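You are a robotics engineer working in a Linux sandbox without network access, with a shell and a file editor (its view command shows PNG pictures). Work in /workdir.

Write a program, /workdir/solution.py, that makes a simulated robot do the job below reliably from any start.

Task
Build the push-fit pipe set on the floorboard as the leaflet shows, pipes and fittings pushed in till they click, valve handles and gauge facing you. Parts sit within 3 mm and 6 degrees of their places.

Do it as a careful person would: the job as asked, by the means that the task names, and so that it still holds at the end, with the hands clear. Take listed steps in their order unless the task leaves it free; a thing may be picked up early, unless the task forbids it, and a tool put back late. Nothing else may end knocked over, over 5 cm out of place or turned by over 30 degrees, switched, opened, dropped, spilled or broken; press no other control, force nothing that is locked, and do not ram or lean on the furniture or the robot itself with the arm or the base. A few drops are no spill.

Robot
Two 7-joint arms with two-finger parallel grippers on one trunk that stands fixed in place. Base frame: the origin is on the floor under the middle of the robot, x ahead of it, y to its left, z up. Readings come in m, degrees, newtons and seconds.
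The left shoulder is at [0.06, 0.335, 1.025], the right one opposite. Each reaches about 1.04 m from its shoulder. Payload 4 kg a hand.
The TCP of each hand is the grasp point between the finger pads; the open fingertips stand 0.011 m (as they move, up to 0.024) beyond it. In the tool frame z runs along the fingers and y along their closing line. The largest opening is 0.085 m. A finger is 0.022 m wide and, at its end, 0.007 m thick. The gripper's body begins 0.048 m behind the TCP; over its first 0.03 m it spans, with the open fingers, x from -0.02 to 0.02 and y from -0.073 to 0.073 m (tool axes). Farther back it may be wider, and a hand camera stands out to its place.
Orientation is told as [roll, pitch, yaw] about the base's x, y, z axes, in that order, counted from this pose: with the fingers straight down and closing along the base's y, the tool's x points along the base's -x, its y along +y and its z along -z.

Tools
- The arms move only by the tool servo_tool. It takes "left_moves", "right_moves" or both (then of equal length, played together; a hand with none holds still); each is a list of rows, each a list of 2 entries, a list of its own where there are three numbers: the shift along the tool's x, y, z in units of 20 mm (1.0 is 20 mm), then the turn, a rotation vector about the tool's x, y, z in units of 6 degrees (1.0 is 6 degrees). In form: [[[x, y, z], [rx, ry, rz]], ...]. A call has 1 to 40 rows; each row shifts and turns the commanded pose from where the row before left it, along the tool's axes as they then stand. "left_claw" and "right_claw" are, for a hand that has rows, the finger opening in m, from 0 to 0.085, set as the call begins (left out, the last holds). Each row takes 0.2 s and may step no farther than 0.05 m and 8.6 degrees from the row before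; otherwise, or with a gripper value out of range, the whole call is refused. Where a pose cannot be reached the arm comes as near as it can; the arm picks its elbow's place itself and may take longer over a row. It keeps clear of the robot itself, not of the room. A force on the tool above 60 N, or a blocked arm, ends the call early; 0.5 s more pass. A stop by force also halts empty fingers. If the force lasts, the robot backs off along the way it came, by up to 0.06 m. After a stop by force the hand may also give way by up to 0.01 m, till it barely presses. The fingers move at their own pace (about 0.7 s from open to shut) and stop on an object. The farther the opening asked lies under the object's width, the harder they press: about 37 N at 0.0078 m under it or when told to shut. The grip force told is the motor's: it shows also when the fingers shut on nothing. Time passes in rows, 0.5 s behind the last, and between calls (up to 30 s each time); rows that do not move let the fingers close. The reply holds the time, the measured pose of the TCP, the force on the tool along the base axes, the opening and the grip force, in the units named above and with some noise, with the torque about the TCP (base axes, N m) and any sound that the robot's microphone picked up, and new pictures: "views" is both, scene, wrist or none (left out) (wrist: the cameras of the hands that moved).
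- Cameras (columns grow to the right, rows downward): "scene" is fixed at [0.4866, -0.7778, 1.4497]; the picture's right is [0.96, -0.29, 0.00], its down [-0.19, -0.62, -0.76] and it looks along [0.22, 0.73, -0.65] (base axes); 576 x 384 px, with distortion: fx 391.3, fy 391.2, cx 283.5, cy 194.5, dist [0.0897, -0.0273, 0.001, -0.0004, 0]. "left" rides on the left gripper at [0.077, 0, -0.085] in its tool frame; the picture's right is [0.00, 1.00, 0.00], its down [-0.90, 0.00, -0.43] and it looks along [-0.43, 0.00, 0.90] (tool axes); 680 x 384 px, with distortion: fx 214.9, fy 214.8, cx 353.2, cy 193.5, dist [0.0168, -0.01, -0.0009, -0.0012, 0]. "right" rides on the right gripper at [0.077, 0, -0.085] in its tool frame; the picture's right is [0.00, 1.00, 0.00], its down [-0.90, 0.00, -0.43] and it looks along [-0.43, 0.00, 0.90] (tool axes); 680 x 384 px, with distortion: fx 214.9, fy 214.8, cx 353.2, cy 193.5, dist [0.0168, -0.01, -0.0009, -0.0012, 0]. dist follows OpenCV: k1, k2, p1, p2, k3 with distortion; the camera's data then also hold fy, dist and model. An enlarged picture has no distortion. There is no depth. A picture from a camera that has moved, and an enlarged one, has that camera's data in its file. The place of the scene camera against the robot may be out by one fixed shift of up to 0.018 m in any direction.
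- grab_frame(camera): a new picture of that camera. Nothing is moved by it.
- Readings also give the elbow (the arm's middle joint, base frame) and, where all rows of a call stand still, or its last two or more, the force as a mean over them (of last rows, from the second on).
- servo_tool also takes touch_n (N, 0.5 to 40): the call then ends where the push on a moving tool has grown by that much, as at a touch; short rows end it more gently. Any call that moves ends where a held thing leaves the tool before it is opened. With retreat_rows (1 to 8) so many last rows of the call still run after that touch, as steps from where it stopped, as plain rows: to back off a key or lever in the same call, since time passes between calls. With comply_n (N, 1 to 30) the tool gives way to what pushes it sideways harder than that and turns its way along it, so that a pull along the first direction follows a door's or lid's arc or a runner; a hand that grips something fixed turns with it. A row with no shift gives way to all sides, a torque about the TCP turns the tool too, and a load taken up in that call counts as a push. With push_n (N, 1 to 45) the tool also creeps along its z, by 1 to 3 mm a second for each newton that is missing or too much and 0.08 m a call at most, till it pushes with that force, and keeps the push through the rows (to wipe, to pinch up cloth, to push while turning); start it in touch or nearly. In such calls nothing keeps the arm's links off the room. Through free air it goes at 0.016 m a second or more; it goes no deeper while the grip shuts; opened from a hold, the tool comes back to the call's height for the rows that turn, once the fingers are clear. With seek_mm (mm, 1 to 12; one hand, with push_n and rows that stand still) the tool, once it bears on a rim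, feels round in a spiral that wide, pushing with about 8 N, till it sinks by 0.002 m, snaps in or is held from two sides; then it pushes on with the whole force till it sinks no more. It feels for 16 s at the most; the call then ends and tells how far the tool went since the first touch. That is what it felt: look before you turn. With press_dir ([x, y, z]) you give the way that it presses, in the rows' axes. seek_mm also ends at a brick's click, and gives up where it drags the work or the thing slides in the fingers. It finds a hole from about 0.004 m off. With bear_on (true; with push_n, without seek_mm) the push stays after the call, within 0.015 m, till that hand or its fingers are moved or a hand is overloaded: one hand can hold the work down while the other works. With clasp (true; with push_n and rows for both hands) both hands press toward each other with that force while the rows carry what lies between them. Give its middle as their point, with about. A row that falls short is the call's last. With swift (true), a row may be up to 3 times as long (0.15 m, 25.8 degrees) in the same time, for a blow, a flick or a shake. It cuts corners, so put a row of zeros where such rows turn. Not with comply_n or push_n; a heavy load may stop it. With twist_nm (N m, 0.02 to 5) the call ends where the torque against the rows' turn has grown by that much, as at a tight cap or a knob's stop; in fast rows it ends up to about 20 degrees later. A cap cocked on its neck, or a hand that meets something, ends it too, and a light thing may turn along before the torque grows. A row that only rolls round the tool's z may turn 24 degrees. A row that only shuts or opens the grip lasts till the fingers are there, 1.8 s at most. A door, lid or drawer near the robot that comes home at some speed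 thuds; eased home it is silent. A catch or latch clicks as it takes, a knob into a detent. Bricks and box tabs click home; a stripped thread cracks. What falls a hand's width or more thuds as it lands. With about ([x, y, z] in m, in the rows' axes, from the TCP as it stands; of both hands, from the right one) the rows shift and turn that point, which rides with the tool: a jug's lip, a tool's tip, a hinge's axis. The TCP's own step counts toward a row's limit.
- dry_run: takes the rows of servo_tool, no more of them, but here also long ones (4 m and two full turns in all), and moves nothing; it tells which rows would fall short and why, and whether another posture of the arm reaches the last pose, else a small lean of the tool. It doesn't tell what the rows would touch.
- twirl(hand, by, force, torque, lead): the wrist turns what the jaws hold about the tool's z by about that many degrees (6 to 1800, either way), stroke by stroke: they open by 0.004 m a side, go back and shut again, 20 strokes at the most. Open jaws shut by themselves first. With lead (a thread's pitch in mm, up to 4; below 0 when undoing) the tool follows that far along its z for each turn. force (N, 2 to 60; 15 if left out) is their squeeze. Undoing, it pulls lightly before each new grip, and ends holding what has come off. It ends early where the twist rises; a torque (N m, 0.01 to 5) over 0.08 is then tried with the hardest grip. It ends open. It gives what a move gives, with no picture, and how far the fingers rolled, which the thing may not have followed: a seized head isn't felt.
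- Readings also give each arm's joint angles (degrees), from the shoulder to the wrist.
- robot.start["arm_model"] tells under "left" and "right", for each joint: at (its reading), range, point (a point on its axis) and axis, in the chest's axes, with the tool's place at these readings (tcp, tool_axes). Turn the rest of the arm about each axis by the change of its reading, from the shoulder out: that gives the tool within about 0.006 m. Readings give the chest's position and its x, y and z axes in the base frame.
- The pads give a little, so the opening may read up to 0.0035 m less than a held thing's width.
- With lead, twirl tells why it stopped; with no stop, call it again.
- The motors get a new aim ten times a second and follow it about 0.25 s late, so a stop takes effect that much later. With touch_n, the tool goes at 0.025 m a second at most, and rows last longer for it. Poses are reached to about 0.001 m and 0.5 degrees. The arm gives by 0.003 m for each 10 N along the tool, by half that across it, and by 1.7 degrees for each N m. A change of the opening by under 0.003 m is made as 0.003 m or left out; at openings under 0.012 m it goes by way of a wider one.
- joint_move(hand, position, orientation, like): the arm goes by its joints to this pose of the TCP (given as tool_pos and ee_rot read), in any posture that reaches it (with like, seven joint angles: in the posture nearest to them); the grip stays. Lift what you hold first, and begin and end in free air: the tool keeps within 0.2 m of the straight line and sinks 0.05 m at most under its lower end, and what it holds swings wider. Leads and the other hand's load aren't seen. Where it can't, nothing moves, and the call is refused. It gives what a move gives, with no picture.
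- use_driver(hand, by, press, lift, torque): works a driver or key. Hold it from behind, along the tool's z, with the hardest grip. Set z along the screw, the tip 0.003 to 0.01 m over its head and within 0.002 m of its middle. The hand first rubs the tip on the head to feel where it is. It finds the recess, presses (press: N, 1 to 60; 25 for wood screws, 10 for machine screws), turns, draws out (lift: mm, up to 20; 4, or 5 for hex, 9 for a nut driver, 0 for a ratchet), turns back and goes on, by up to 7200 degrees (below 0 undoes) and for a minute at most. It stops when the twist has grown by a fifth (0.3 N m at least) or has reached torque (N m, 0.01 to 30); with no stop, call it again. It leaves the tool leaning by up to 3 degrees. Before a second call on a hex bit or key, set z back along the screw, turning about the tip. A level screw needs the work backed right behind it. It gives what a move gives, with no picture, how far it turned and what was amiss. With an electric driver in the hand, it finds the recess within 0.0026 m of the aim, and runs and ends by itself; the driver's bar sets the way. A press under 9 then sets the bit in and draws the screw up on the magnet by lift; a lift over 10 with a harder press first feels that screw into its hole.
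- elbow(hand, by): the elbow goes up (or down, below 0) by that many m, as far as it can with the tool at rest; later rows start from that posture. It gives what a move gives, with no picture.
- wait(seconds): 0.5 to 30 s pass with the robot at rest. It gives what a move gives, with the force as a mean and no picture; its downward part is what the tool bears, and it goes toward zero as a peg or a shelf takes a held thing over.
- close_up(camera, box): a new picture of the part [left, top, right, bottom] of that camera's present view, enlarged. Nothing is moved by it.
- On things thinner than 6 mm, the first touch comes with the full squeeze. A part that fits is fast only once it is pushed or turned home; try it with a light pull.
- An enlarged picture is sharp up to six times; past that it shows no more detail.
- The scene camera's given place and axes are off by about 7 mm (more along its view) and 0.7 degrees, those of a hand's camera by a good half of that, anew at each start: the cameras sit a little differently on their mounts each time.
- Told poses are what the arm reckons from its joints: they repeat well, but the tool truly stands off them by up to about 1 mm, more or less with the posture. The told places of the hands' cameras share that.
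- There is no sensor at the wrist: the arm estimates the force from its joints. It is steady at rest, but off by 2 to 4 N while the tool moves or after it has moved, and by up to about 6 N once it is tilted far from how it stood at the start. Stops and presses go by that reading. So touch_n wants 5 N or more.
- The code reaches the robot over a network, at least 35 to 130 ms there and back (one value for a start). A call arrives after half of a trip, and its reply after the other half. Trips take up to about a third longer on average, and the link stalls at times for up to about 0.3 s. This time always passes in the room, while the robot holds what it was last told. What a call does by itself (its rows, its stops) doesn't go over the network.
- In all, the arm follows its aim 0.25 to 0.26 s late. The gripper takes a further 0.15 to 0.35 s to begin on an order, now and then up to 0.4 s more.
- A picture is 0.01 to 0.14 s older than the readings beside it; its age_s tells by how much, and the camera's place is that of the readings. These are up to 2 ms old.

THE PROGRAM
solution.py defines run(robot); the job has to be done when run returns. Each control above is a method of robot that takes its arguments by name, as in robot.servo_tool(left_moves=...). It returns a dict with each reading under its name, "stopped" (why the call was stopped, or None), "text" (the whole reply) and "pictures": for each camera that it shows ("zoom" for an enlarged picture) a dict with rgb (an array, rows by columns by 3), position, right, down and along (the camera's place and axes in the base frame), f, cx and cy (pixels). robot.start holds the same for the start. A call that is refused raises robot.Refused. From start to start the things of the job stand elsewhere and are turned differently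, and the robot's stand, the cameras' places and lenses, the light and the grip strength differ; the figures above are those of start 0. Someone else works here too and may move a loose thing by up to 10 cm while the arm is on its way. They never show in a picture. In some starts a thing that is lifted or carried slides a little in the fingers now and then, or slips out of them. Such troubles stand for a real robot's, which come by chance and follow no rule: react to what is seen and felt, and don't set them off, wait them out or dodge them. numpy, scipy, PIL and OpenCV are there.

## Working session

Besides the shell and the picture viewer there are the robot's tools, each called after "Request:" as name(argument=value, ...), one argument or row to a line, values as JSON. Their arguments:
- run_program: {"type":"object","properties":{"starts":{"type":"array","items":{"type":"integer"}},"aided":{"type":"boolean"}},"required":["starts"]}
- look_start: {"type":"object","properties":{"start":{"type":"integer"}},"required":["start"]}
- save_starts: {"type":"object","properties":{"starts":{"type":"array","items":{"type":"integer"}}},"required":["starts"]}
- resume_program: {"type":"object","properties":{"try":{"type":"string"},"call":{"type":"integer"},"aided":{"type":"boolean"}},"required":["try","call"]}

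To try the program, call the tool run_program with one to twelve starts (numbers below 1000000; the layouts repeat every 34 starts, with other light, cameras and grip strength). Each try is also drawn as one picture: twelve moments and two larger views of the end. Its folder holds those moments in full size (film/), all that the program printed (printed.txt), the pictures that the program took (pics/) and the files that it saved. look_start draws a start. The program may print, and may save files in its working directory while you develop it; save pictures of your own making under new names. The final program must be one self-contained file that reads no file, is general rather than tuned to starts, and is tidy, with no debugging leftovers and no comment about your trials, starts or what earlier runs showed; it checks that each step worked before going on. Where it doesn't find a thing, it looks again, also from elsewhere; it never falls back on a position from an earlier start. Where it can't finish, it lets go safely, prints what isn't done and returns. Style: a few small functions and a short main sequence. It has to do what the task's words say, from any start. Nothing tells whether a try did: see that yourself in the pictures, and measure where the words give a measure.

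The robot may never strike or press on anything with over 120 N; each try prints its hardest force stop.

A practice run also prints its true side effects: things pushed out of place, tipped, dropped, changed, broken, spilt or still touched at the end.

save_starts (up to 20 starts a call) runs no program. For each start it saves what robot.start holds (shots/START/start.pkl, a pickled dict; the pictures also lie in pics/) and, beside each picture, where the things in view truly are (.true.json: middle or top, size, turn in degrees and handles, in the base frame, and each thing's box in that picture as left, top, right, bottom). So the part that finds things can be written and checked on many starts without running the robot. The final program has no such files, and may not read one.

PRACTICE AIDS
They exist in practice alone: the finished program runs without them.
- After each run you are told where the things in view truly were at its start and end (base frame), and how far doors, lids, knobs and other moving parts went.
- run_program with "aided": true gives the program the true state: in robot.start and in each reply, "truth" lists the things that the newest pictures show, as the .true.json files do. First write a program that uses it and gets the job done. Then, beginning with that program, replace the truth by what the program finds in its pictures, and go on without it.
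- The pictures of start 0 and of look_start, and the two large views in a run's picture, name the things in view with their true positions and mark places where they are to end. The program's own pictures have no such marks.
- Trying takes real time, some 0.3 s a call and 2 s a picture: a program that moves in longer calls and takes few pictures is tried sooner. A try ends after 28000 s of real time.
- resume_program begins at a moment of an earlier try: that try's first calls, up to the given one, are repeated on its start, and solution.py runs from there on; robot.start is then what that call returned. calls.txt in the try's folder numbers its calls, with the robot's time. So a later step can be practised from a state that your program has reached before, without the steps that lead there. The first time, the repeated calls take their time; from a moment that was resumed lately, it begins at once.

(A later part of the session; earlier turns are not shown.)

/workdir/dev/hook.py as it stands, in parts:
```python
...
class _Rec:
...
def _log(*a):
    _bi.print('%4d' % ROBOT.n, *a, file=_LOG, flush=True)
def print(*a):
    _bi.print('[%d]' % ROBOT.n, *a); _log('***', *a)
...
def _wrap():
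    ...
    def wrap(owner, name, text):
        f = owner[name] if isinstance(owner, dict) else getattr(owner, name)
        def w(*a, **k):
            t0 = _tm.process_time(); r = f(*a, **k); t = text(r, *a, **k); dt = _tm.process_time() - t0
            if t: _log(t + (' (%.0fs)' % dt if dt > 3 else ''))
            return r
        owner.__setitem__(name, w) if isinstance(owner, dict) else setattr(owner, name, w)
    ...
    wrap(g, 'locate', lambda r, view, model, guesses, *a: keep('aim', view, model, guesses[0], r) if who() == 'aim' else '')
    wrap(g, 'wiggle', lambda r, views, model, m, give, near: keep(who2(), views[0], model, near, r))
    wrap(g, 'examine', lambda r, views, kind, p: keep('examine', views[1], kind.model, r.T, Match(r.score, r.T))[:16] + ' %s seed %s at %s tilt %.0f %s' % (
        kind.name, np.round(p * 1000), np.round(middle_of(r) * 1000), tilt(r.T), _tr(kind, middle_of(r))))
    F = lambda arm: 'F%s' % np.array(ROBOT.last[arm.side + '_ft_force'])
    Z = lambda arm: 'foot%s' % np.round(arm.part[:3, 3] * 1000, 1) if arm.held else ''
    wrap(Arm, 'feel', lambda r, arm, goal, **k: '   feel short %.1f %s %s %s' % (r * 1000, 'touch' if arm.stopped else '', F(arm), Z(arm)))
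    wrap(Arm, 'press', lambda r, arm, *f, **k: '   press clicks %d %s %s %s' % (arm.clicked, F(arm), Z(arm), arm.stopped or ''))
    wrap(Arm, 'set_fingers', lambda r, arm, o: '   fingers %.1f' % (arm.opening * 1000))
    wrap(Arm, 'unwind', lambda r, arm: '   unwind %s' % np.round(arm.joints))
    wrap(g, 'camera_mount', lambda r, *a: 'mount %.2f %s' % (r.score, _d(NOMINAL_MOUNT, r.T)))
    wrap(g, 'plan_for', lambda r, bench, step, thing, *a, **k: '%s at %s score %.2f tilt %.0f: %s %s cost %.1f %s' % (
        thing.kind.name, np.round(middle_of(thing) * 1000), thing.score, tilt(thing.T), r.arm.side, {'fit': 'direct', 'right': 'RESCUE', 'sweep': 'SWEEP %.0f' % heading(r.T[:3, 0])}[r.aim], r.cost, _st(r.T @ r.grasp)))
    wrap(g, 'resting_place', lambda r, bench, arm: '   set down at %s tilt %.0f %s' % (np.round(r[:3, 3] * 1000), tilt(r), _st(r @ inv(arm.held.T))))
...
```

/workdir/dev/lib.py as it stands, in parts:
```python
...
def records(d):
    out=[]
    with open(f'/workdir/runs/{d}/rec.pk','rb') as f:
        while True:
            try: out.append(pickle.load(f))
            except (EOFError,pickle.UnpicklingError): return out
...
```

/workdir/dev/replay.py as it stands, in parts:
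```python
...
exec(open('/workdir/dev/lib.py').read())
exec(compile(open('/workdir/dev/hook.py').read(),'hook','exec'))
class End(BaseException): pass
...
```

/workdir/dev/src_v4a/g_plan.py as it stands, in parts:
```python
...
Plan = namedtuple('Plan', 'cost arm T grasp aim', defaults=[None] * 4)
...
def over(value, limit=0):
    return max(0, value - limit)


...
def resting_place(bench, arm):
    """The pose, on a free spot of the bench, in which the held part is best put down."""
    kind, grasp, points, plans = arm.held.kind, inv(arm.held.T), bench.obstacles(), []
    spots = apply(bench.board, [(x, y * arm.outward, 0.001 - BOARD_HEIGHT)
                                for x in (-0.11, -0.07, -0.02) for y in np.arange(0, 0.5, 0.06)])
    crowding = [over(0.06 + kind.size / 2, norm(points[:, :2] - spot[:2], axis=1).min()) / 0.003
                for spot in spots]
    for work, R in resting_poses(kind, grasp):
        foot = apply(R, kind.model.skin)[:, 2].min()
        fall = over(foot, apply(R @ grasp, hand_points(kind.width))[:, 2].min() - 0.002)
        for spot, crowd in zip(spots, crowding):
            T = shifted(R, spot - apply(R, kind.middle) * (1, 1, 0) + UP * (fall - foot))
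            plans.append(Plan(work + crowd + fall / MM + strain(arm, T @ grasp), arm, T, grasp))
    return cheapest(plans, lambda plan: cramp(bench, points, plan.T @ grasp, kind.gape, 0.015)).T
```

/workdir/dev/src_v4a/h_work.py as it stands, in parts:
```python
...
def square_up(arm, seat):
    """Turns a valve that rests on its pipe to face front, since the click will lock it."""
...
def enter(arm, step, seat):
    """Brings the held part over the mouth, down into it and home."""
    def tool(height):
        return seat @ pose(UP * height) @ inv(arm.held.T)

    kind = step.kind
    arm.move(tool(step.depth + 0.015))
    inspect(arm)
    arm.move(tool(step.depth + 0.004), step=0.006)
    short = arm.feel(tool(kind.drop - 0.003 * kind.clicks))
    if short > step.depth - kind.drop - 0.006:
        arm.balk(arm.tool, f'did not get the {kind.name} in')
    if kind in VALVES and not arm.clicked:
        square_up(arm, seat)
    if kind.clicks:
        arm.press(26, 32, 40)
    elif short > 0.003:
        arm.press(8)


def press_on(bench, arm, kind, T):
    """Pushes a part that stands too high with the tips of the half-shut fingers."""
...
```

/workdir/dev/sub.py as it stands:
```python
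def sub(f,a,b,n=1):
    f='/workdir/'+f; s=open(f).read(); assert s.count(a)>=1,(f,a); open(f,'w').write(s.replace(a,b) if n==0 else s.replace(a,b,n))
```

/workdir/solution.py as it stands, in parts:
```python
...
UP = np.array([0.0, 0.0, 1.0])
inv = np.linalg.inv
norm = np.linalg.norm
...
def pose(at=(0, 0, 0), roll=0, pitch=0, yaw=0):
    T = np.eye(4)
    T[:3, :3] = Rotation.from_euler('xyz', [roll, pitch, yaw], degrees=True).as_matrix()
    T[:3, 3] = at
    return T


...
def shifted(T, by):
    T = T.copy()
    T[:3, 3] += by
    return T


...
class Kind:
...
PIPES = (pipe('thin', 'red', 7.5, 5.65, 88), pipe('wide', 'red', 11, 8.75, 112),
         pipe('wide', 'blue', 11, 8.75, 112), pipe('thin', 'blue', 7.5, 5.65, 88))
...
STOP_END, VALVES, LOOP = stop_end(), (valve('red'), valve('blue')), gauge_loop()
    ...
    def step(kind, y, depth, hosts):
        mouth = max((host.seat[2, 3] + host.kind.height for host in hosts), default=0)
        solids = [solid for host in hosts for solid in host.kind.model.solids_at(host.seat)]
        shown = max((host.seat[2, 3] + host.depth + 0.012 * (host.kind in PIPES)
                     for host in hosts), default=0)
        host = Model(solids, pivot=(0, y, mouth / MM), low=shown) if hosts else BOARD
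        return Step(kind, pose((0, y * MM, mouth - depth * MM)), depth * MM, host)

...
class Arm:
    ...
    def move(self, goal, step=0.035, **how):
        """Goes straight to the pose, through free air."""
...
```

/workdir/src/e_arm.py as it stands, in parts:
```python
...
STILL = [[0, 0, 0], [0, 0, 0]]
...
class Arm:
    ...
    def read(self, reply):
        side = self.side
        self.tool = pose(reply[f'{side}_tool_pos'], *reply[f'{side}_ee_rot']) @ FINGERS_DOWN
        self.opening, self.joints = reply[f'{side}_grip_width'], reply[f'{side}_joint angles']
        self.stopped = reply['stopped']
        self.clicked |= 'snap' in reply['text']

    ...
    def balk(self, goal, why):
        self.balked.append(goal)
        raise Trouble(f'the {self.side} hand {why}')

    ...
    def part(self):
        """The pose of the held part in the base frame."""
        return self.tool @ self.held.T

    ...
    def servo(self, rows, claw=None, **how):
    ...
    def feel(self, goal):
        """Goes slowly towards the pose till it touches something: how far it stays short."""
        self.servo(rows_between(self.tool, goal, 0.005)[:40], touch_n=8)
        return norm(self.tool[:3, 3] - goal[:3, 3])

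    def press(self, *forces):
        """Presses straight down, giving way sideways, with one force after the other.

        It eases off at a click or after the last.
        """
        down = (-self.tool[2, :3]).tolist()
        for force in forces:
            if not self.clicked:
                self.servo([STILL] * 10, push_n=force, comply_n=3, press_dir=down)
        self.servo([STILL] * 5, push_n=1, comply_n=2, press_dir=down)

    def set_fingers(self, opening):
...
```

```bash
cd /workdir && python3 - <<'E'
exec(open('dev/sub.py').read())
sub('src/e_arm.py','''    def press(self, *forces):
        """Presses straight down, giving way sideways, with one force after the other.

        It eases off at a click or after the last.
        """
        down = (-self.tool[2, :3]).tolist()
        for force in forces:
            if not self.clicked:
                self.servo([STILL] * 10, push_n=force, comply_n=3, press_dir=down)
        self.servo([STILL] * 5, push_n=1, comply_n=2, press_dir=down)
''','''    def bear_down(self, force, rows=10, **how):
        self.servo([STILL] * rows, push_n=force, press_dir=(-self.tool[2, :3]).tolist(), **how)

    def press(self, *forces):
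        """Presses straight down, giving way sideways, with one force after the other.

        It eases off at a click or after the last.
        """
        for force in forces:
            if not self.clicked:
                self.bear_down(force, comply_n=3)
        self.bear_down(1, rows=5, comply_n=2)
''')
sub('src/h_work.py','''    short = arm.feel(tool(kind.drop - 0.003 * kind.clicks))
    if short > step.depth - kind.drop - 0.006:
        arm.balk(arm.tool, f'did not get the {kind.name} in')
    if kind in VALVES and not arm.clicked:
        square_up(arm, seat)
    if kind.clicks:
        arm.press(26, 32, 40)
    elif short > 0.003:
        arm.press(8)
''','''    arm.feel(tool(kind.drop - 0.003 * kind.clicks))
    if height() > step.depth - 0.006:
        arm.bear_down(8, seek_mm=5)
    if height() > step.depth - 0.006:
        arm.balk(arm.tool, f'did not get the {kind.name} in')
    if kind in VALVES and not arm.clicked:
        square_up(arm, seat)
    if kind.clicks:
        arm.press(26, 32, 40)
    elif height() > kind.drop + 0.003:
        arm.press(8)
''')
sub('src/h_work.py','''    def tool(height):
        return seat @ pose(UP * height) @ inv(arm.held.T)

''','''    def tool(over_seat):
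        return seat @ pose(UP * over_seat) @ inv(arm.held.T)

    def height():
        return arm.part[2, 3] - seat[2, 3]

''')
sub('src/g_plan.py','''    crowding = [over(0.06 + kind.size / 2, norm(points[:, :2] - spot[:2], axis=1).min()) / 0.003
                for spot in spots]
''','''    tolls = [over(0.06 + kind.size / 2, norm(points[:, :2] - spot[:2], axis=1).min()) / 0.003
             + norm(spot - arm.part[:3, 3]) / 0.15 + (bench.board[0, 3] - spot[0]) / 0.05
             for spot in spots]
''')
sub('src/g_plan.py','''        for spot, crowd in zip(spots, crowding):''','''        for spot, toll in zip(spots, tolls):''')
sub('src/g_plan.py','''Plan(work + crowd + fall''','''Plan(work + toll + fall''')
sub('dev/hook.py','''    wrap(Arm, 'set_fingers',''','''    wrap(Arm, 'bear_down', lambda r, arm, *f, **k: '   SEEK %s %s %s' % (F(arm), Z(arm), arm.stopped or '') if 'seek_mm' in k else '')
    wrap(Arm, 'set_fingers',''')
E
cat > dev/off1.py <<'E'


# deliberate aiming errors on the first try of a step
import random as _random
_rnd = _random.Random(5); _aim = aim; _done = set()
def aim(bench, arm, step, seat):
    T = _aim(bench, arm, step, seat)
    if id(step) not in _done:
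        _done.add(id(step)); a, r = _rnd.uniform(0, 6.283), _rnd.uniform(0.003, 0.0045)
        _log('OFFSET', np.round(np.array([np.cos(a), np.sin(a)]) * r * 1000, 1)); T = shifted(T, (r * np.cos(a), r * np.sin(a), 0))
    return T
E
cat src/*.py dev/hook.py dev/off1.py > solution.py; python3 -m pyflakes solution.py 2>&1 | head -3; python3 -c "import ast;ast.parse(open('solution.py').read())"
```

```text
python3.13: No module named pyflakes
```

Request:
run_program(
  starts=[81,82],
  aided=true,
)

```text
start 81: the program ran to its end; ended at 724 s after 338 calls; force stops 0; side effects: none; picture: runs/033_start81/film.png
truly, at the start (base frame, m): thin pipe collar middle [0.698, 0.342, 0.745], turned -83.0 degrees; thin pipe insert middle [0.642, 0.267, 0.762], turned -90.0 degrees; wide pipe collar middle [0.714, -0.3, 0.745], turned -95.0 degrees; wide pipe insert middle [0.698, 0.197, 0.762], turned -90.0 degrees; wide pipe collar middle [0.575, 0.243, 0.745], turned -79.0 degrees; wide pipe insert middle [0.698, 0.267, 0.762], turned -90.0 degrees; thin pipe collar middle [0.58, -0.324, 0.745], turned -114.0 degrees; thin pipe insert middle [0.642, 0.197, 0.762], turned -90.0 degrees; thin red pipe middle [0.775, 0.225, 0.79], turned -90.0 degrees; push-fit stop end middle [0.635, -0.463, 0.755], turned -78.0 degrees; wide red pipe middle [0.835, 0.315, 0.802], turned -90.0 degrees; red service valve middle [0.838, -0.227, 0.776], turned -62.0 degrees; wide blue pipe middle [0.835, 0.225, 0.802], turned -90.0 degrees; blue service valve middle [0.608, -0.146, 0.776], turned -61.0 degrees; thin blue pipe middle [0.775, 0.315, 0.79], turned -90.0 degrees; push-fit stop end middle [0.775, -0.362, 0.755], turned -98.0 degrees
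truly, at the end (base frame, m): thin pipe collar middle [0.706, 0.088, 0.803], turned -84.0 degrees; thin pipe insert middle [0.642, 0.267, 0.762], turned -90.0 degrees; wide pipe collar middle [0.702, -0.073, 0.875], turned -101.0 degrees; wide pipe insert middle [0.698, 0.197, 0.762], turned -90.0 degrees; wide pipe collar middle [0.704, 0.013, 0.803], turned -78.0 degrees; wide pipe insert middle [0.698, 0.267, 0.762], turned -90.0 degrees; thin pipe collar middle [0.58, -0.324, 0.745], turned -114.0 degrees; thin pipe insert middle [0.642, 0.197, 0.762], turned -90.0 degrees; thin red pipe middle [0.705, 0.088, 0.808], turned -90.0 degrees; push-fit stop end middle [0.635, -0.463, 0.755], turned -78.0 degrees; wide red pipe middle [0.705, 0.013, 0.82], turned -90.0 degrees; red service valve middle [0.838, -0.227, 0.776], turned -62.0 degrees; wide blue pipe middle [0.705, -0.073, 0.82], turned -90.0 degrees; blue service valve middle [0.608, -0.146, 0.776], turned -61.0 degrees; thin blue pipe middle [0.705, -0.148, 0.808], turned -90.0 degrees; push-fit stop end middle [0.775, -0.362, 0.755], turned -98.0 degrees
[194] the wide collar is not home
[337] the wide collar could not be fitted
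[338] not fitted: wide collar, thin collar, thin insert, wide insert, wide insert, thin insert, stop end, stop end, red valve, blue valve, gauge loop
[338] cpu 251 s

start 82: the program ran to its end; ended at 696 s after 335 calls; force stops 0; side effects: none; picture: runs/033_start82/film.png
truly, at the start (base frame, m): thin pipe collar middle [0.763, 0.376, 0.745], turned -97.0 degrees; thin pipe insert middle [0.642, 0.267, 0.762], turned -90.0 degrees; wide pipe collar middle [0.582, -0.217, 0.745], turned -81.0 degrees; wide pipe insert middle [0.698, 0.197, 0.762], turned -90.0 degrees; wide pipe collar middle [0.627, 0.399, 0.745], turned -79.0 degrees; wide pipe insert middle [0.698, 0.267, 0.762], turned -90.0 degrees; thin pipe collar middle [0.565, -0.367, 0.745], turned -124.0 degrees; thin pipe insert middle [0.642, 0.197, 0.762], turned -90.0 degrees; thin red pipe middle [0.775, 0.225, 0.79], turned -90.0 degrees; push-fit stop end middle [0.696, -0.472, 0.755], turned -117.0 degrees; wide red pipe middle [0.835, 0.315, 0.802], turned -90.0 degrees; red service valve middle [0.699, -0.351, 0.776], turned -73.0 degrees; wide blue pipe middle [0.835, 0.225, 0.802], turned -90.0 degrees; blue service valve middle [0.801, -0.153, 0.776], turned -117.0 degrees; thin blue pipe middle [0.775, 0.315, 0.79], turned -90.0 degrees; push-fit stop end middle [0.627, -0.416, 0.755], turned -63.0 degrees
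truly, at the end (base frame, m): thin pipe collar middle [0.705, 0.087, 0.803], turned -53.0 degrees; thin pipe insert middle [0.642, 0.267, 0.762], turned -90.0 degrees; wide pipe collar middle [0.706, 0.013, 0.875], turned -79.0 degrees; wide pipe insert middle [0.698, 0.197, 0.762], turned -90.0 degrees; wide pipe collar middle [0.594, -0.269, 0.745], turned -131.0 degrees; wide pipe insert middle [0.698, 0.267, 0.762], turned -90.0 degrees; thin pipe collar middle [0.565, -0.367, 0.745], turned -124.0 degrees; thin pipe insert middle [0.642, 0.197, 0.762], turned -90.0 degrees; thin red pipe middle [0.705, 0.088, 0.808], turned -90.0 degrees; push-fit stop end middle [0.696, -0.472, 0.755], turned -117.0 degrees; wide red pipe middle [0.705, 0.013, 0.82], turned -90.0 degrees; red service valve middle [0.699, -0.351, 0.776], turned -73.0 degrees; wide blue pipe middle [0.705, -0.073, 0.82], turned -90.0 degrees; blue service valve middle [0.801, -0.153, 0.776], turned -117.0 degrees; thin blue pipe middle [0.705, -0.148, 0.808], turned -90.0 degrees; push-fit stop end middle [0.627, -0.416, 0.755], turned -63.0 degrees
[169] the wide collar is not home
[212] the left hand does not see the place for the wide collar clearly
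[213] joint_move was refused: it found no way there; nothing moved
[216] the left hand does not see the place for the wide collar clearly
[217] joint_move was refused: it found no way there; nothing moved
[220] the left hand does not see the place for the wide collar clearly
[221] joint_move was refused: it found no way there; nothing moved
[245] the left hand does not see the place for the wide collar clearly
[246] joint_move was refused: it found no way there; nothing moved
[249] the left hand does not see the place for the wide collar clearly
[250] joint_move was refused: it found no way there; nothing moved
[253] the left hand does not see the place for the wide collar clearly
[254] joint_move was refused: it found no way there; nothing moved
[272] the left hand does not see the wide collar where it was
[289] the right hand does not see the place for the wide collar clearly
[293] the right hand does not see the place for the wide collar clearly
[296] the right hand does not see the place for the wide collar clearly
[321] the right hand does not see the place for the wide collar clearly
[321] the wide collar could not be fitted
[329] not fitted: wide collar, wide collar, thin collar, thin insert, wide insert, wide insert, thin insert, stop end, stop end, red valve, blue valve, gauge loop
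[329] cpu 168 s
```

```bash
cd /workdir && head -90 runs/033_start81/log.txt | cut -c1-150; echo; sed -n 1,80p runs/033_start82/log.txt | grep -v "inspect\|pick \|fingers\|aim " | cut -c1-150
```

```text
   5 mount 0.99 d[-5.9  0.6 -3.7] r[ 0.3 -0.2 -0.4]
  10 mount 1.00 d[-1.3 -4.   2.6] r[-0.2  0.2  0.1]
  35 thin red pipe at [776. 224. 791.] score 0.57 tilt 0: left direct cost 0.6 l25 y0 r-0
  37    pick     0.78 d[-0.5 -0.3 -0.5] r[ 0. -0. -0.]
  39    feel short 1.0  F[-3.4 -1.3 -0.8] 
  40    fingers 14.9
  43    inspect  0.61 d[-0.1 -0.2 -0.2] r[-0.2 -0.5 -0. ]
  44    aim      0.80 d[-0.1 -0.8 -0.1] r[-0.  -0.   0.1]
  44 OFFSET [-2.9 -2.9]
  46    inspect  0.66 d[0.1 0.  0.3] r[0.1 0.  0. ]
  48    feel short 32.8 touch F[-2.5 -1.9 -0.1] foot[703.2  84.6 795.1]
  49    SEEK F[-2.9 -0.2  1.4] foot[704.7  86.8 765.7] stopped in row 10 (left hand): it sank and bears again, or is held from two sides; the commande
  51    press clicks 1 F[-0.6 -2.4  2.6] foot[705.3  87.  764.3] 
  52    fingers 28.1
  54    settle   0.79 d[ 2.5  3.1 -0.4] r[ 0. -0. -0.]
  57 wide red pipe at [836. 314. 802.] score 0.75 tilt 0: left direct cost 0.1 l25 y0 r-0
  59    pick     0.79 d[-1.  -0.3  0.8] r[ 0. -0.  0.]
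  61    feel short 1.1  F[-1.4 -0.3  0.9] 
  62    fingers 22.1
  65    inspect  0.70 d[ 0.2 -0.2  0.2] r[ 0.4 -0.1  0. ]
  66    aim      0.66 d[ 0.3 -0.7 -0. ] r[-0.   0.   0.1]
  66 OFFSET [ 1.2 -4.2]
  68    inspect  0.71 d[0.1 0.  0.1] r[ 0.  -0.1  0. ]
  70    feel short 36.9 touch F[-4.3 -1.8  1. ] foot[706.6   8.  799.4]
  71    SEEK F[-4.5 -1.6 -1.1] foot[706.2  12.6 766.5] stopped in row 10 (left hand): it sank and bears again, or is held from two sides; the commande
  73    press clicks 1 F[ 1.1 -4.8  2.6] foot[703.3  12.2 765. ] 
  74    fingers 34.8
  76    settle   0.77 d[-1.3  4.2 -0.2] r[ 0. -0.  0.]
  79 wide blue pipe at [836. 224. 802.] score 0.79 tilt 0: left direct cost 0.6 l25 y0 r-0
  81    pick     0.76 d[-0.8 -0.6  0.3] r[ 0. -0.  0.]
  83    feel short 0.7  F[-4.2 -0.3  0.7] 
  84    fingers 22.1
  87    inspect  0.72 d[-0.4 -0.1 -0.1] r[ 0.  -0.2  0. ]
  88    aim      0.78 d[ 1.  -1.1 -0.1] r[-0.  -0.   0.2]
  88 OFFSET [-0.3 -4.4]
  90    inspect  0.71 d[ 0.1 -0.   0. ] r[ 0.1 -0.1 -0. ]
  92    feel short 36.4 touch F[-2.  -1.3  1.3] foot[705.1 -80.4 798.7]
  93    SEEK F[-2.4 -3.9  0.3] foot[705.6 -74.5 766.2] stopped in row 10 (left hand): it sank and bears again, or is held from two sides; the commande
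  95    press clicks 1 F[ 0.  -5.1  2.6] foot[705.  -75.  764.5] 
  96    fingers 34.8
  98    settle   0.78 d[-0.2  4.5 -0.6] r[ 0. -0. -0.]
 101 thin blue pipe at [777. 314. 791.] score 0.62 tilt 0: left direct cost 0.5 l35 y0 r-0
 103    pick     0.69 d[-1.1 -0.4 -0.9] r[ 0. -0.  0.]
 105    feel short 0.9  F[-2.9 -2.6  1.3] 
 106    fingers 14.9
 109    inspect  0.82 d[ 0.1 -0.1  0.7] r[-0.  -0.2 -0. ]
 110    aim      0.86 d[ 1.4 -0.9 -0.1] r[-0.   0.   0.1]
 110 OFFSET [3.6 0.7]
 112    inspect  0.82 d[ 0.  -0.   0.1] r[-0. -0.  0.]
 114    feel short 37.0 touch F[-4.5 -3.   2.2] foot[ 708.2 -149.1  799.5]
 115    SEEK F[-1.8  0.2 -0.4] foot[ 704.3 -150.3  766.9] stopped in row 10 (left hand): it sank and bears again, or is held from two sides; the comma
 117    press clicks 1 F[ 1.4 -3.5  3.5] foot[ 706.  -150.1  765.4] 
 118    fingers 28.1
 120    settle   0.74 d[-3.9 -0.7  0.1] r[ 0. -0.  0.]
 123 thin collar at [700. 342. 747.] score 0.69 tilt 0: left direct cost 0.6 l25 y-0 r0
 126    pick     0.84 d[-1.  -0.5 -0.1] r[0. 0. 0.]
 128    feel short 0.6  F[-2.2 -0.8 -0.3] 
 129    fingers 40.4
 132    inspect  0.84 d[-0.3 -0.1 -0.1] r[-0.   0.1 -0. ]
 133    aim      0.89 d[-0.4 -0.7 -0.1] r[ 0.  0. -0.]
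 133 OFFSET [ 3.7 -1.4]
 135    inspect  0.81 d[ 0.  0. -0.] r[-0.  -0.1 -0. ]
 137    feel short 53.5 touch F[-2.8 -1.   0.2] foot[709.2  84.9 852.9]
 138    SEEK F[-1.3 -1.   0.8] foot[706.2  86.8 846.1] stopped in row 10 (left hand): it sank and bears again, or is held from two sides; the commande
 140    press clicks 0 F[-2.4 -0.2  1.2] foot[706.3  86.8 846. ] 
 141    fingers 54.4
 143    settle   0.76 d[-3.4  0.7 -0.5] r[ 0.  0. -0.]
 146 wide collar at [576. 242. 746.] score 0.65 tilt 0: left direct cost 1.3 l45 y0 r-0
 148    pick     0.79 d[-0.5 -0.  -0. ] r[ 0.  0. -0.]
 150    feel short 0.6  F[-1.6 -1.8  1.4] 
 151    fingers 46.8
 154    inspect  0.86 d[-0.1  0.   0. ] r[-0.  -0.5 -0. ]
 155    aim      0.83 d[ 0.4 -1.3 -0. ] r[-0. -0.  0.]
 155 OFFSET [ 2.6 -1.8]
 157    inspect  0.83 d[ 0. -0.  0.] r[-0.  -0.4 -0. ]
 159    feel short 77.7 touch F[-2.4 -0.8  1.9] foot[709.    8.8 877.1]
 160    SEEK F[-3.9 -3.8  0.3] foot[705.1  11.1 865.5] stopped in row 10 (left hand): it sank and bears again, or is held from two sides; the commande
 162    press clicks 0 F[-1.1 -5.3  0. ] foot[705.1  11.2 864.9] 
 163    fingers 61.6
 165    settle   0.64 d[-3.1  1.8 -0.1] r[-0.  0. -0.]
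 169 wide collar at [ 713. -298.  746.] score 0.70 tilt 0: right direct cost 1.0 l45 y0 r-0
 172    pick     0.84 d[-0.1 -0.3 -1.6] r[ 0.  0. -0.]
 174    feel short 1.1  F[ 0.7 -3.6  3.2] 
 175    fingers 47.5
 178    inspect  0.83 d[ 0.3 -0.  -0. ] r[-0.   0.1  0. ]
 179    aim      0.75 d[-0.8  1.7 -0.3] r[-0.  0. -0.]
 179 OFFSET [-3.3  0.7]
 181    inspect  0.86 d[ 0. -0.  0.] r[ 0.  -0.4  0. ]
 183    feel short 73.7 touch F[ 0.6 -4.2  1.1] foot[700.2 -70.9 873. ]
 184    SEEK F[-0.1 -4.2  1.6] foot[701.7 -71.5 868.5] stopped in row 10 (right hand): it sank and bears again, or is held from two sides; the command

   5 mount 0.99 d[-0.8 -1.3  2.7] r[-0.3  0.1 -0.1]
  10 mount 0.99 d[-0.9  3.  -6.4] r[-0.1  0.2  0.2]
  35 thin red pipe at [776. 225. 789.] score 0.62 tilt 0: left direct cost 0.6 l25 y0 r-0
  40    feel short 0.2  F[-0.4 -0.2  1.7] 
  45 OFFSET [-2.9 -2.9]
  49    feel short 37.7 touch F[-0.6  0.   2.2] foot[703.3  84.  798.6]
  50    SEEK F[-0.9 -0.6  1.9] foot[705.3  88.1 766. ] stopped in row 10 (left hand): it sank and bears again, or is held from two sides; the commande
  52    press clicks 1 F[ 2.8 -1.4  3.1] foot[706.5  87.7 764.7] 
  55    settle   0.88 d[2.7 3.1 0.2] r[-0.  0.  0.]
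  57 wide red pipe at [836. 315. 801.] score 0.88 tilt 0: left direct cost 0.1 l25 y0 r-0
  61    feel short 1.2  F[-1.4 -1.   1.6] 
  66 OFFSET [ 1.2 -4.2]
  70    feel short 37.3 touch F[ 0.8 -1.   1.3] foot[706.1   8.1 798.3]
  71    SEEK F[-2.2  0.2  1.6] foot[704.9  13.4 765.8] stopped in row 10 (left hand): it sank and bears again, or is held from two sides; the commande
  73    press clicks 1 F[ 2.2 -2.4  1.4] foot[704.5  12.8 764.7] 
  76    settle   0.87 d[-1.7  3.8  0.5] r[0. 0. 0.]
  78 wide blue pipe at [836. 225. 801.] score 0.86 tilt 0: left direct cost 0.6 l25 y0 r-0
  82    feel short 0.7  F[-0.1 -0.6  2. ] 
  87 OFFSET [-0.3 -4.4]
  91    feel short 37.2 touch F[-2.3  0.2  2.4] foot[704.5 -77.8 798.2]
  92    SEEK F[-0.9  0.4  2.5] foot[705.1 -73.  765.7] stopped in row 10 (left hand): it sank and bears again, or is held from two sides; the commande
  94    press clicks 1 F[ 3.  -3.1  2.2] foot[705.5 -73.4 764.2] 
  97    settle   0.89 d[0.1 4.2 0.2] r[-0.  0.  0.]
  99 thin blue pipe at [776. 315. 789.] score 0.69 tilt 0: left direct cost 0.5 l35 y0 r-0
 103    feel short 0.6  F[-1.2 -1.   0.2] 
 108 OFFSET [3.6 0.7]
 112    feel short 37.5 touch F[-1.6 -0.5  2.1] foot[ 710.  -147.8  798.4]
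 113    SEEK F[-0.7  0.2  2.1] foot[ 704.9 -148.4  766. ] stopped in row 10 (left hand): it sank and bears again, or is held from two sides; the comma
 115    press clicks 1 F[ 2.8 -2.   3.6] foot[ 705.5 -148.1  764.5] 
 118    settle   0.83 d[-3.6 -0.3  0.2] r[ 0. -0.  0.]
 121 thin collar at [764. 376. 745.] score 0.73 tilt 0: left direct cost 2.5 l25 y-45 r-0
 126    feel short 1.1  F[0.3 0.3 0.7] 
 131 OFFSET [ 3.7 -1.4]
 135    feel short 53.8 touch F[ 0.4 -0.2  0.6] foot[709.8  86.4 851.7]
 136    SEEK F[-0.4  0.3  1.8] foot[705.9  87.8 844.3] stopped in row 10 (left hand): it sank and bears again, or is held from two sides; the commande
 138    press clicks 0 F[-0.3  0.2 -0.6] foot[705.8  87.8 844.2] 
 141    settle   0.80 d[-3.7  0.1  0.4] r[-0.  0.  0.]
 145 wide collar at [ 581. -218.  745.] score 0.75 tilt 0: right direct cost 1.4 l45 y-0 r0
 149    feel short 1.0  F[-1.1  0.1 -0.1] 
 154 OFFSET [ 2.6 -1.8]
 158    feel short 77.4 touch F[ 0.   0.3 -1.6] foot[707.7  10.7 875.1]
 159    SEEK F[-1.4 -1.  -0.3] foot[706.   12.3 868.1] stopped in row 10 (right hand): it sank and bears again, or is held from two sides; the command
 161    press clicks 0 F[1.  0.3 1.5] foot[705.7  12.4 867.9] 
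 164    settle   0.09 d[0.1 0.4 0.1] r[-0.  0. -0.]
```

```bash
cd /workdir && python3 - <<'E'
exec(open('/workdir/dev/lib.py').read())
for d,rng in (('033_start81',[range(136,144),range(158,166),range(182,190)]),('033_start82',[range(134,141),range(157,165)])):
    R=records(d)
    for rr in rng:
        for n in rr:
            name,k,r=R[n]; c=[t for t in r.get('truth') or [] if 'collar' in t['name'] and abs(t['centre'][0]-0.705)<0.02 and abs(t['centre'][1]+0.03)<0.15]
            c=max(c,key=lambda t:t['centre'][2]) if c else None
            s='left' if any('left' in a for a in k) else 'right'
            print(d,n,name,{a:b for a,b in k.items() if 'moves' not in a and a not in('box','press_dir')},c and (c['centre'],c.get('tilt')),r.get(s+'_ft_force'),r.get(s+'_wrist_torque'),r.get(s+'_ee_rot'),str(r.get('stopped'))[30:200] if 'seek_mm' in k else '')
        print()
E
```

```text
033_start81 136 servo_tool {} ([0.709, 0.086, 0.862], 0) [-4.7, -1.3, 1.1] [0.32, -0.65, -0.04] [0.0, 25.0, 164.9] 
033_start81 137 servo_tool {'touch_n': 8} ([0.709, 0.086, 0.858], 1) [-2.8, -1.0, 0.2] [0.24, -0.53, -0.12] [0.0, 25.0, 164.9] 
033_start81 138 servo_tool {'push_n': 8, 'seek_mm': 5} ([0.706, 0.088, 0.851], 23) [-1.3, -1.0, 0.8] [0.32, -0.34, -0.07] [0.6, 25.4, 165.2]  it sank and bears again, or is held from two sides; the commanded pose is now the measured one
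033_start81 139 servo_tool {'push_n': 8, 'comply_n': 3} ([0.706, 0.088, 0.851], 22) [-4.8, 0.2, 8.4] [0.34, -0.3, -0.05] [0.7, 25.6, 165.3] 
033_start81 140 servo_tool {'push_n': 1, 'comply_n': 2} ([0.706, 0.088, 0.851], 22) [-2.4, -0.2, 1.2] [0.14, -0.41, -0.03] [0.6, 25.4, 165.2] 
033_start81 141 servo_tool {'left_claw': 0.054} ([0.706, 0.088, 0.803], 0) [-3.6, 0.9, 0.3] [0.08, -0.58, -0.25] [1.1, 25.2, 165.4] 
033_start81 142 servo_tool {} ([0.706, 0.088, 0.803], 0) [-1.8, -0.5, -0.9] [0.1, -0.39, -0.19] [1.1, 25.2, 165.4] 
033_start81 143 close_up {'camera': 'left'} ([0.706, 0.088, 0.803], 0) None None None 

033_start81 158 servo_tool {} ([0.708, 0.011, 0.886], 1) [-3.9, -1.0, 0.7] [0.37, -0.46, -0.2] [0.2, 44.4, 179.3] 
033_start81 159 servo_tool {'touch_n': 8} ([0.709, 0.01, 0.881], 2) [-2.4, -0.8, 1.9] [0.39, -0.25, -0.18] [0.2, 44.4, 179.3] 
033_start81 160 servo_tool {'push_n': 8, 'seek_mm': 5} ([0.705, 0.013, 0.87], 9) [-3.9, -3.8, 0.3] [0.79, -0.6, 0.04] [1.5, 44.6, 179.7]  it sank and bears again, or is held from two sides; the commanded pose is now the measured one
033_start81 161 servo_tool {'push_n': 8, 'comply_n': 3} ([0.705, 0.013, 0.87], 9) [-5.1, -3.4, 7.3] [0.8, -0.62, 0.02] [1.6, 45.1, 179.8] 
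033_start81 162 servo_tool {'push_n': 1, 'comply_n': 2} ([0.705, 0.013, 0.87], 9) [-1.1, -5.3, 0.0] [0.75, -0.56, 0.09] [1.5, 44.8, 179.7] 
033_start81 163 servo_tool {'left_claw': 0.061} ([0.706, 0.088, 0.803], 0) [-3.1, -3.1, -0.6] [0.72, -0.48, 0.05] [1.5, 44.8, 179.6] 
033_start81 164 servo_tool {} ([0.706, 0.088, 0.803], 0) [-4.4, -1.5, 1.1] [0.51, -0.39, -0.11] [1.4, 44.6, 179.6] 
033_start81 165 close_up {'camera': 'left'} ([0.706, 0.088, 0.803], 0) None None None 

033_start81 182 servo_tool {} ([0.701, -0.072, 0.888], 0) [0.3, -3.4, 2.0] [0.53, 0.17, 0.39] [-0.1, 45.0, 179.2] 
033_start81 183 servo_tool {'touch_n': 8} ([0.701, -0.072, 0.879], 29) [0.6, -4.2, 1.1] [0.56, 0.07, 0.2] [-0.1, 44.9, 179.0] 
033_start81 184 servo_tool {'push_n': 8, 'seek_mm': 5} ([0.702, -0.073, 0.875], 32) [-0.1, -4.2, 1.6] [0.53, 0.06, 0.15] [0.1, 44.5, 178.1] : it sank and bears again, or is held from two sides; the commanded pose is now the measured one
033_start81 185 servo_tool {'push_n': 8, 'comply_n': 3} ([0.702, -0.073, 0.875], 33) [-0.9, -4.1, 7.3] [0.54, 0.07, 0.15] [-0.1, 44.9, 178.0] 
033_start81 186 servo_tool {'push_n': 1, 'comply_n': 2} ([0.702, -0.073, 0.875], 32) [1.2, -3.4, 1.2] [0.56, 0.02, 0.17] [0.1, 44.6, 178.1] 
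033_start81 187 servo_tool {'right_claw': 0.061} ([0.702, -0.073, 0.875], 32) [0.8, -3.5, 0.6] [0.56, 0.03, 0.17] [0.1, 44.6, 178.1] 
033_start81 188 servo_tool {} ([0.702, -0.073, 0.875], 32) [0.5, -2.5, 1.9] [0.64, 0.12, 0.21] [0.1, 44.6, 178.1] 
033_start81 189 close_up {'camera': 'right'} ([0.702, -0.073, 0.875], 32) None None None 

033_start82 134 servo_tool {} ([0.709, 0.086, 0.861], 0) [-0.4, 0.3, 0.9] [-0.05, 0.15, -0.17] [-0.2, 24.9, 164.4] 
033_start82 135 servo_tool {'touch_n': 8} ([0.71, 0.086, 0.857], 6) [0.4, -0.2, 0.6] [-0.04, 0.28, -0.16] [-0.2, 24.9, 164.4] 
033_start82 136 servo_tool {'push_n': 8, 'seek_mm': 5} ([0.706, 0.088, 0.85], 18) [-0.4, 0.3, 1.8] [0.01, 0.13, -0.01] [-0.4, 25.1, 164.4]  it sank and bears again, or is held from two sides; the commanded pose is now the measured one
033_start82 137 servo_tool {'push_n': 8, 'comply_n': 3} ([0.706, 0.088, 0.85], 18) [-3.3, 1.4, 8.4] [0.0, 0.16, -0.02] [-0.3, 25.3, 164.4] 
033_start82 138 servo_tool {'push_n': 1, 'comply_n': 2} ([0.706, 0.088, 0.85], 18) [-0.3, 0.2, -0.6] [-0.03, 0.07, -0.02] [-0.4, 25.1, 164.4] 
033_start82 139 servo_tool {'left_claw': 0.054} ([0.705, 0.087, 0.803], 0) [-0.9, 0.0, 0.4] [-0.02, 0.03, -0.08] [-0.4, 25.1, 164.4] 
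033_start82 140 servo_tool {} ([0.705, 0.087, 0.803], 0) [-1.0, -0.6, 1.5] [0.12, 0.02, 0.13] [-0.4, 25.1, 164.4] 

033_start82 157 servo_tool {} ([0.708, 0.011, 0.886], 0) [-0.5, -0.1, -0.5] [0.03, -0.11, 0.2] [0.7, 44.7, -179.8] 
033_start82 158 servo_tool {'touch_n': 8} ([0.708, 0.011, 0.881], 1) [0.0, 0.3, -1.6] [-0.05, -0.1, 0.08] [0.3, 45.0, 179.9] 
033_start82 159 servo_tool {'push_n': 8, 'seek_mm': 5} ([0.706, 0.013, 0.875], 19) [-1.4, -1.0, -0.3] [0.18, -0.12, 0.25] [0.2, 44.9, 179.8] : it sank and bears again, or is held from two sides; the commanded pose is now the measured one
033_start82 160 servo_tool {'push_n': 8, 'comply_n': 3} ([0.706, 0.013, 0.875], 19) [-2.6, -1.7, 7.7] [0.15, -0.12, 0.22] [-0.1, 45.3, 179.5] 
033_start82 161 servo_tool {'push_n': 1, 'comply_n': 2} ([0.706, 0.013, 0.875], 19) [1.0, 0.3, 1.5] [0.17, -0.09, 0.16] [0.1, 45.1, 179.7] 
033_start82 162 servo_tool {'right_claw': 0.061} ([0.706, 0.013, 0.875], 18) [-1.8, -0.6, -0.8] [0.25, -0.13, 0.22] [0.2, 45.1, 179.8] 
033_start82 163 servo_tool {} ([0.706, 0.013, 0.875], 18) [-0.6, 0.5, -1.0] [-0.11, -0.13, 0.11] [0.2, 45.1, 179.8] 
033_start82 164 close_up {'camera': 'right'} ([0.706, 0.013, 0.875], 18) None None None 
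```

```bash
cd /workdir && python3 - <<'E'
exec(open('dev/sub.py').read())
sub('src/h_work.py','''    if height() > step.depth - 0.006:
        arm.bear_down(8, seek_mm=5)
    if height() > step.depth - 0.006:
''','''    if height() > caught and kind.clicks:
        arm.bear_down(8, seek_mm=5)
    if height() > caught:
''')
sub('src/h_work.py','''    kind = step.kind
    arm.move(tool(step.depth + 0.015))
''','''    kind, caught = step.kind, min(step.depth - 0.006, 0.028)
    arm.move(tool(step.depth + 0.015))
''')
sub('dev/off1.py',"if id(step) not in _done:","if id(step) not in _done and step.kind not in PIPES:")
sub('dev/off1.py',"_rnd = _random.Random(5)","_rnd = _random.Random()")
E
cat src/*.py dev/hook.py dev/off1.py > solution.py
```

```text
(no output)
```

Request:
run_program(
  starts=[81,82,83],
  aided=true,
)

```text
start 81: the program ran to its end; ended at 900 s after 509 calls; force stops 0; side effects: none; picture: runs/034_start81/film.png
truly, at the start (base frame, m): thin pipe collar middle [0.698, 0.342, 0.745], turned -83.0 degrees; thin pipe insert middle [0.642, 0.267, 0.762], turned -90.0 degrees; wide pipe collar middle [0.714, -0.3, 0.745], turned -95.0 degrees; wide pipe insert middle [0.698, 0.197, 0.762], turned -90.0 degrees; wide pipe collar middle [0.575, 0.243, 0.745], turned -79.0 degrees; wide pipe insert middle [0.698, 0.267, 0.762], turned -90.0 degrees; thin pipe collar middle [0.58, -0.324, 0.745], turned -114.0 degrees; thin pipe insert middle [0.642, 0.197, 0.762], turned -90.0 degrees; thin red pipe middle [0.775, 0.225, 0.79], turned -90.0 degrees; push-fit stop end middle [0.635, -0.463, 0.755], turned -78.0 degrees; wide red pipe middle [0.835, 0.315, 0.802], turned -90.0 degrees; red service valve middle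 [0.838, -0.227, 0.776], turned -62.0 degrees; wide blue pipe middle [0.835, 0.225, 0.802], turned -90.0 degrees; blue service valve middle [0.608, -0.146, 0.776], turned -61.0 degrees; thin blue pipe middle [0.775, 0.315, 0.79], turned -90.0 degrees; push-fit stop end middle [0.775, -0.362, 0.755], turned -98.0 degrees
truly, at the end (base frame, m): thin pipe collar middle [0.705, 0.088, 0.803], turned -127.0 degrees; thin pipe insert middle [0.705, -0.148, 0.84], turned -109.0 degrees; wide pipe collar middle [0.705, -0.074, 0.803], turned -119.0 degrees; wide pipe insert middle [0.705, 0.013, 0.864], turned -123.0 degrees; wide pipe collar middle [0.705, 0.012, 0.803], turned -77.0 degrees; wide pipe insert middle [0.705, -0.073, 0.864], turned -129.0 degrees; thin pipe collar middle [0.705, -0.148, 0.803], turned -128.0 degrees; thin pipe insert middle [0.705, 0.087, 0.84], turned -59.0 degrees; thin red pipe middle [0.705, 0.088, 0.808], turned -90.0 degrees; push-fit stop end middle [0.705, -0.148, 0.85], turned -78.0 degrees; wide red pipe middle [0.705, 0.013, 0.82], turned -90.0 degrees; red service valve middle [0.698, 0.013, 0.891], turned -91.0 degrees; wide blue pipe middle [0.705, -0.073, 0.82], turned -91.0 degrees; blue service valve middle [0.698, -0.073, 0.891], turned -90.0 degrees; thin blue pipe middle [0.705, -0.148, 0.808], turned -91.0 degrees; push-fit stop end middle [0.705, 0.088, 0.85], turned -99.0 degrees
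[132] the left hand did not get the thin collar in
[158] the left hand did not get the wide collar in
[179] the right hand does not see the wide collar where it was
[224] the right hand did not get the thin collar in
[231] the right hand did not get the thin collar in
[238] the right hand did not get the thin collar in
[290] the left hand did not get the thin insert in
[317] the left hand did not get the wide insert in
[347] the left hand did not get the wide insert in
[349] joint_move was refused: it found no way there; nothing moved
[380] the left hand did not get the thin insert in
[508] the pipe set is built
[508] cpu 189 s

start 82: the program ran to its end; ended at 838 s after 478 calls; force stops 0; side effects: none; picture: runs/034_start82/film.png
truly, at the start (base frame, m): thin pipe collar middle [0.763, 0.376, 0.745], turned -97.0 degrees; thin pipe insert middle [0.642, 0.267, 0.762], turned -90.0 degrees; wide pipe collar middle [0.582, -0.217, 0.745], turned -81.0 degrees; wide pipe insert middle [0.698, 0.197, 0.762], turned -90.0 degrees; wide pipe collar middle [0.627, 0.399, 0.745], turned -79.0 degrees; wide pipe insert middle [0.698, 0.267, 0.762], turned -90.0 degrees; thin pipe collar middle [0.565, -0.367, 0.745], turned -124.0 degrees; thin pipe insert middle [0.642, 0.197, 0.762], turned -90.0 degrees; thin red pipe middle [0.775, 0.225, 0.79], turned -90.0 degrees; push-fit stop end middle [0.696, -0.472, 0.755], turned -117.0 degrees; wide red pipe middle [0.835, 0.315, 0.802], turned -90.0 degrees; red service valve middle [0.699, -0.351, 0.776], turned -73.0 degrees; wide blue pipe middle [0.835, 0.225, 0.802], turned -90.0 degrees; blue service valve middle [0.801, -0.153, 0.776], turned -117.0 degrees; thin blue pipe middle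 [0.775, 0.315, 0.79], turned -90.0 degrees; push-fit stop end middle [0.627, -0.416, 0.755], turned -63.0 degrees
truly, at the end (base frame, m): thin pipe collar middle [0.705, 0.088, 0.803], turned -137.0 degrees; thin pipe insert middle [0.705, -0.148, 0.84], turned -126.0 degrees; wide pipe collar middle [0.705, 0.013, 0.803], turned -79.0 degrees; wide pipe insert middle [0.705, 0.013, 0.864], turned -121.0 degrees; wide pipe collar middle [0.705, -0.073, 0.803], turned -84.0 degrees; wide pipe insert middle [0.705, -0.073, 0.864], turned -124.0 degrees; thin pipe collar middle [0.705, -0.148, 0.803], turned -84.0 degrees; thin pipe insert middle [0.705, 0.088, 0.84], turned -62.0 degrees; thin red pipe middle [0.705, 0.088, 0.808], turned -90.0 degrees; push-fit stop end middle [0.705, -0.148, 0.85], turned -117.0 degrees; wide red pipe middle [0.705, 0.013, 0.82], turned -91.0 degrees; red service valve middle [0.698, 0.013, 0.891], turned -89.0 degrees; wide blue pipe middle [0.705, -0.073, 0.82], turned -90.0 degrees; blue service valve middle [0.698, -0.073, 0.891], turned -91.0 degrees; thin blue pipe middle [0.705, -0.148, 0.808], turned -90.0 degrees; push-fit stop end middle [0.705, 0.088, 0.85], turned -63.0 degrees
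[125] the left hand missed the thin collar
[146] the left hand did not get the thin collar in
[173] the right hand did not get the wide collar in
[204] the left hand did not get the wide collar in
[206] joint_move was refused: it found no way there; nothing moved
[238] the right hand did not get the thin collar in
[266] the left hand did not get the thin insert in
[293] the left hand did not get the wide insert in
[323] the left hand did not get the wide insert in
[352] the left hand did not get the thin insert in
[477] the pipe set is built
[477] cpu 178 s

start 83: the program ran to its end; ended at 1007 s after 540 calls; force stops 0; side effects: none; picture: runs/034_start83/film.png
truly, at the start (base frame, m): thin pipe collar middle [0.696, 0.327, 0.745], turned -60.0 degrees; thin pipe insert middle [0.642, 0.267, 0.762], turned -90.0 degrees; wide pipe collar middle [0.66, -0.219, 0.745], turned -57.0 degrees; wide pipe insert middle [0.698, 0.197, 0.762], turned -90.0 degrees; wide pipe collar middle [0.571, 0.32, 0.745], turned -116.0 degrees; wide pipe insert middle [0.698, 0.267, 0.762], turned -90.0 degrees; thin pipe collar middle [0.596, -0.304, 0.745], turned -79.0 degrees; thin pipe insert middle [0.642, 0.197, 0.762], turned -90.0 degrees; thin red pipe middle [0.775, 0.225, 0.79], turned -90.0 degrees; push-fit stop end middle [0.617, -0.411, 0.755], turned -123.0 degrees; wide red pipe middle [0.835, 0.315, 0.802], turned -90.0 degrees; red service valve middle [0.7, -0.365, 0.776], turned -87.0 degrees; wide blue pipe middle [0.835, 0.225, 0.802], turned -90.0 degrees; blue service valve middle [0.79, -0.2, 0.776], turned -60.0 degrees; thin blue pipe middle [0.775, 0.315, 0.79], turned -90.0 degrees; push-fit stop end middle [0.676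, -0.463, 0.755], turned -109.0 degrees
truly, at the end (base frame, m): thin pipe collar middle [0.705, 0.088, 0.803], turned -119.0 degrees; thin pipe insert middle [0.705, -0.148, 0.84], turned -133.0 degrees; wide pipe collar middle [0.705, 0.013, 0.803], turned -116.0 degrees; wide pipe insert middle [0.705, 0.013, 0.864], turned -112.0 degrees; wide pipe collar middle [0.704, -0.073, 0.803], turned -117.0 degrees; wide pipe insert middle [0.705, -0.073, 0.864], turned -112.0 degrees; thin pipe collar middle [0.705, -0.148, 0.803], turned -37.0 degrees; thin pipe insert middle [0.705, 0.088, 0.84], turned -119.0 degrees; thin red pipe middle [0.705, 0.088, 0.808], turned -90.0 degrees; push-fit stop end middle [0.705, 0.088, 0.85], turned -123.0 degrees; wide red pipe middle [0.705, 0.013, 0.82], turned -90.0 degrees; red service valve middle [0.698, 0.013, 0.891], turned -90.0 degrees; wide blue pipe middle [0.705, -0.073, 0.82], turned -90.0 degrees; blue service valve middle [0.698, -0.073, 0.891], turned -90.0 degrees; thin blue pipe middle [0.705, -0.148, 0.808], turned -90.0 degrees; push-fit stop end middle [0.705, -0.148, 0.85], turned -108.0 degrees
[132] the left hand did not get the thin collar in
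[139] the left hand did not get the thin collar in
[146] the left hand did not get the thin collar in
[197] the right hand did not get the wide collar in
[229] the left hand did not get the wide collar in
[236] the left hand did not get the wide collar in
[243] the left hand did not get the wide collar in
[298] the right hand did not get the thin collar in
[326] the left hand did not get the thin insert in
[353] the left hand did not get the wide insert in
[383] the left hand did not get the wide insert in
[412] the left hand did not get the thin insert in
[540] the pipe set is built
[540] cpu 194 s
```

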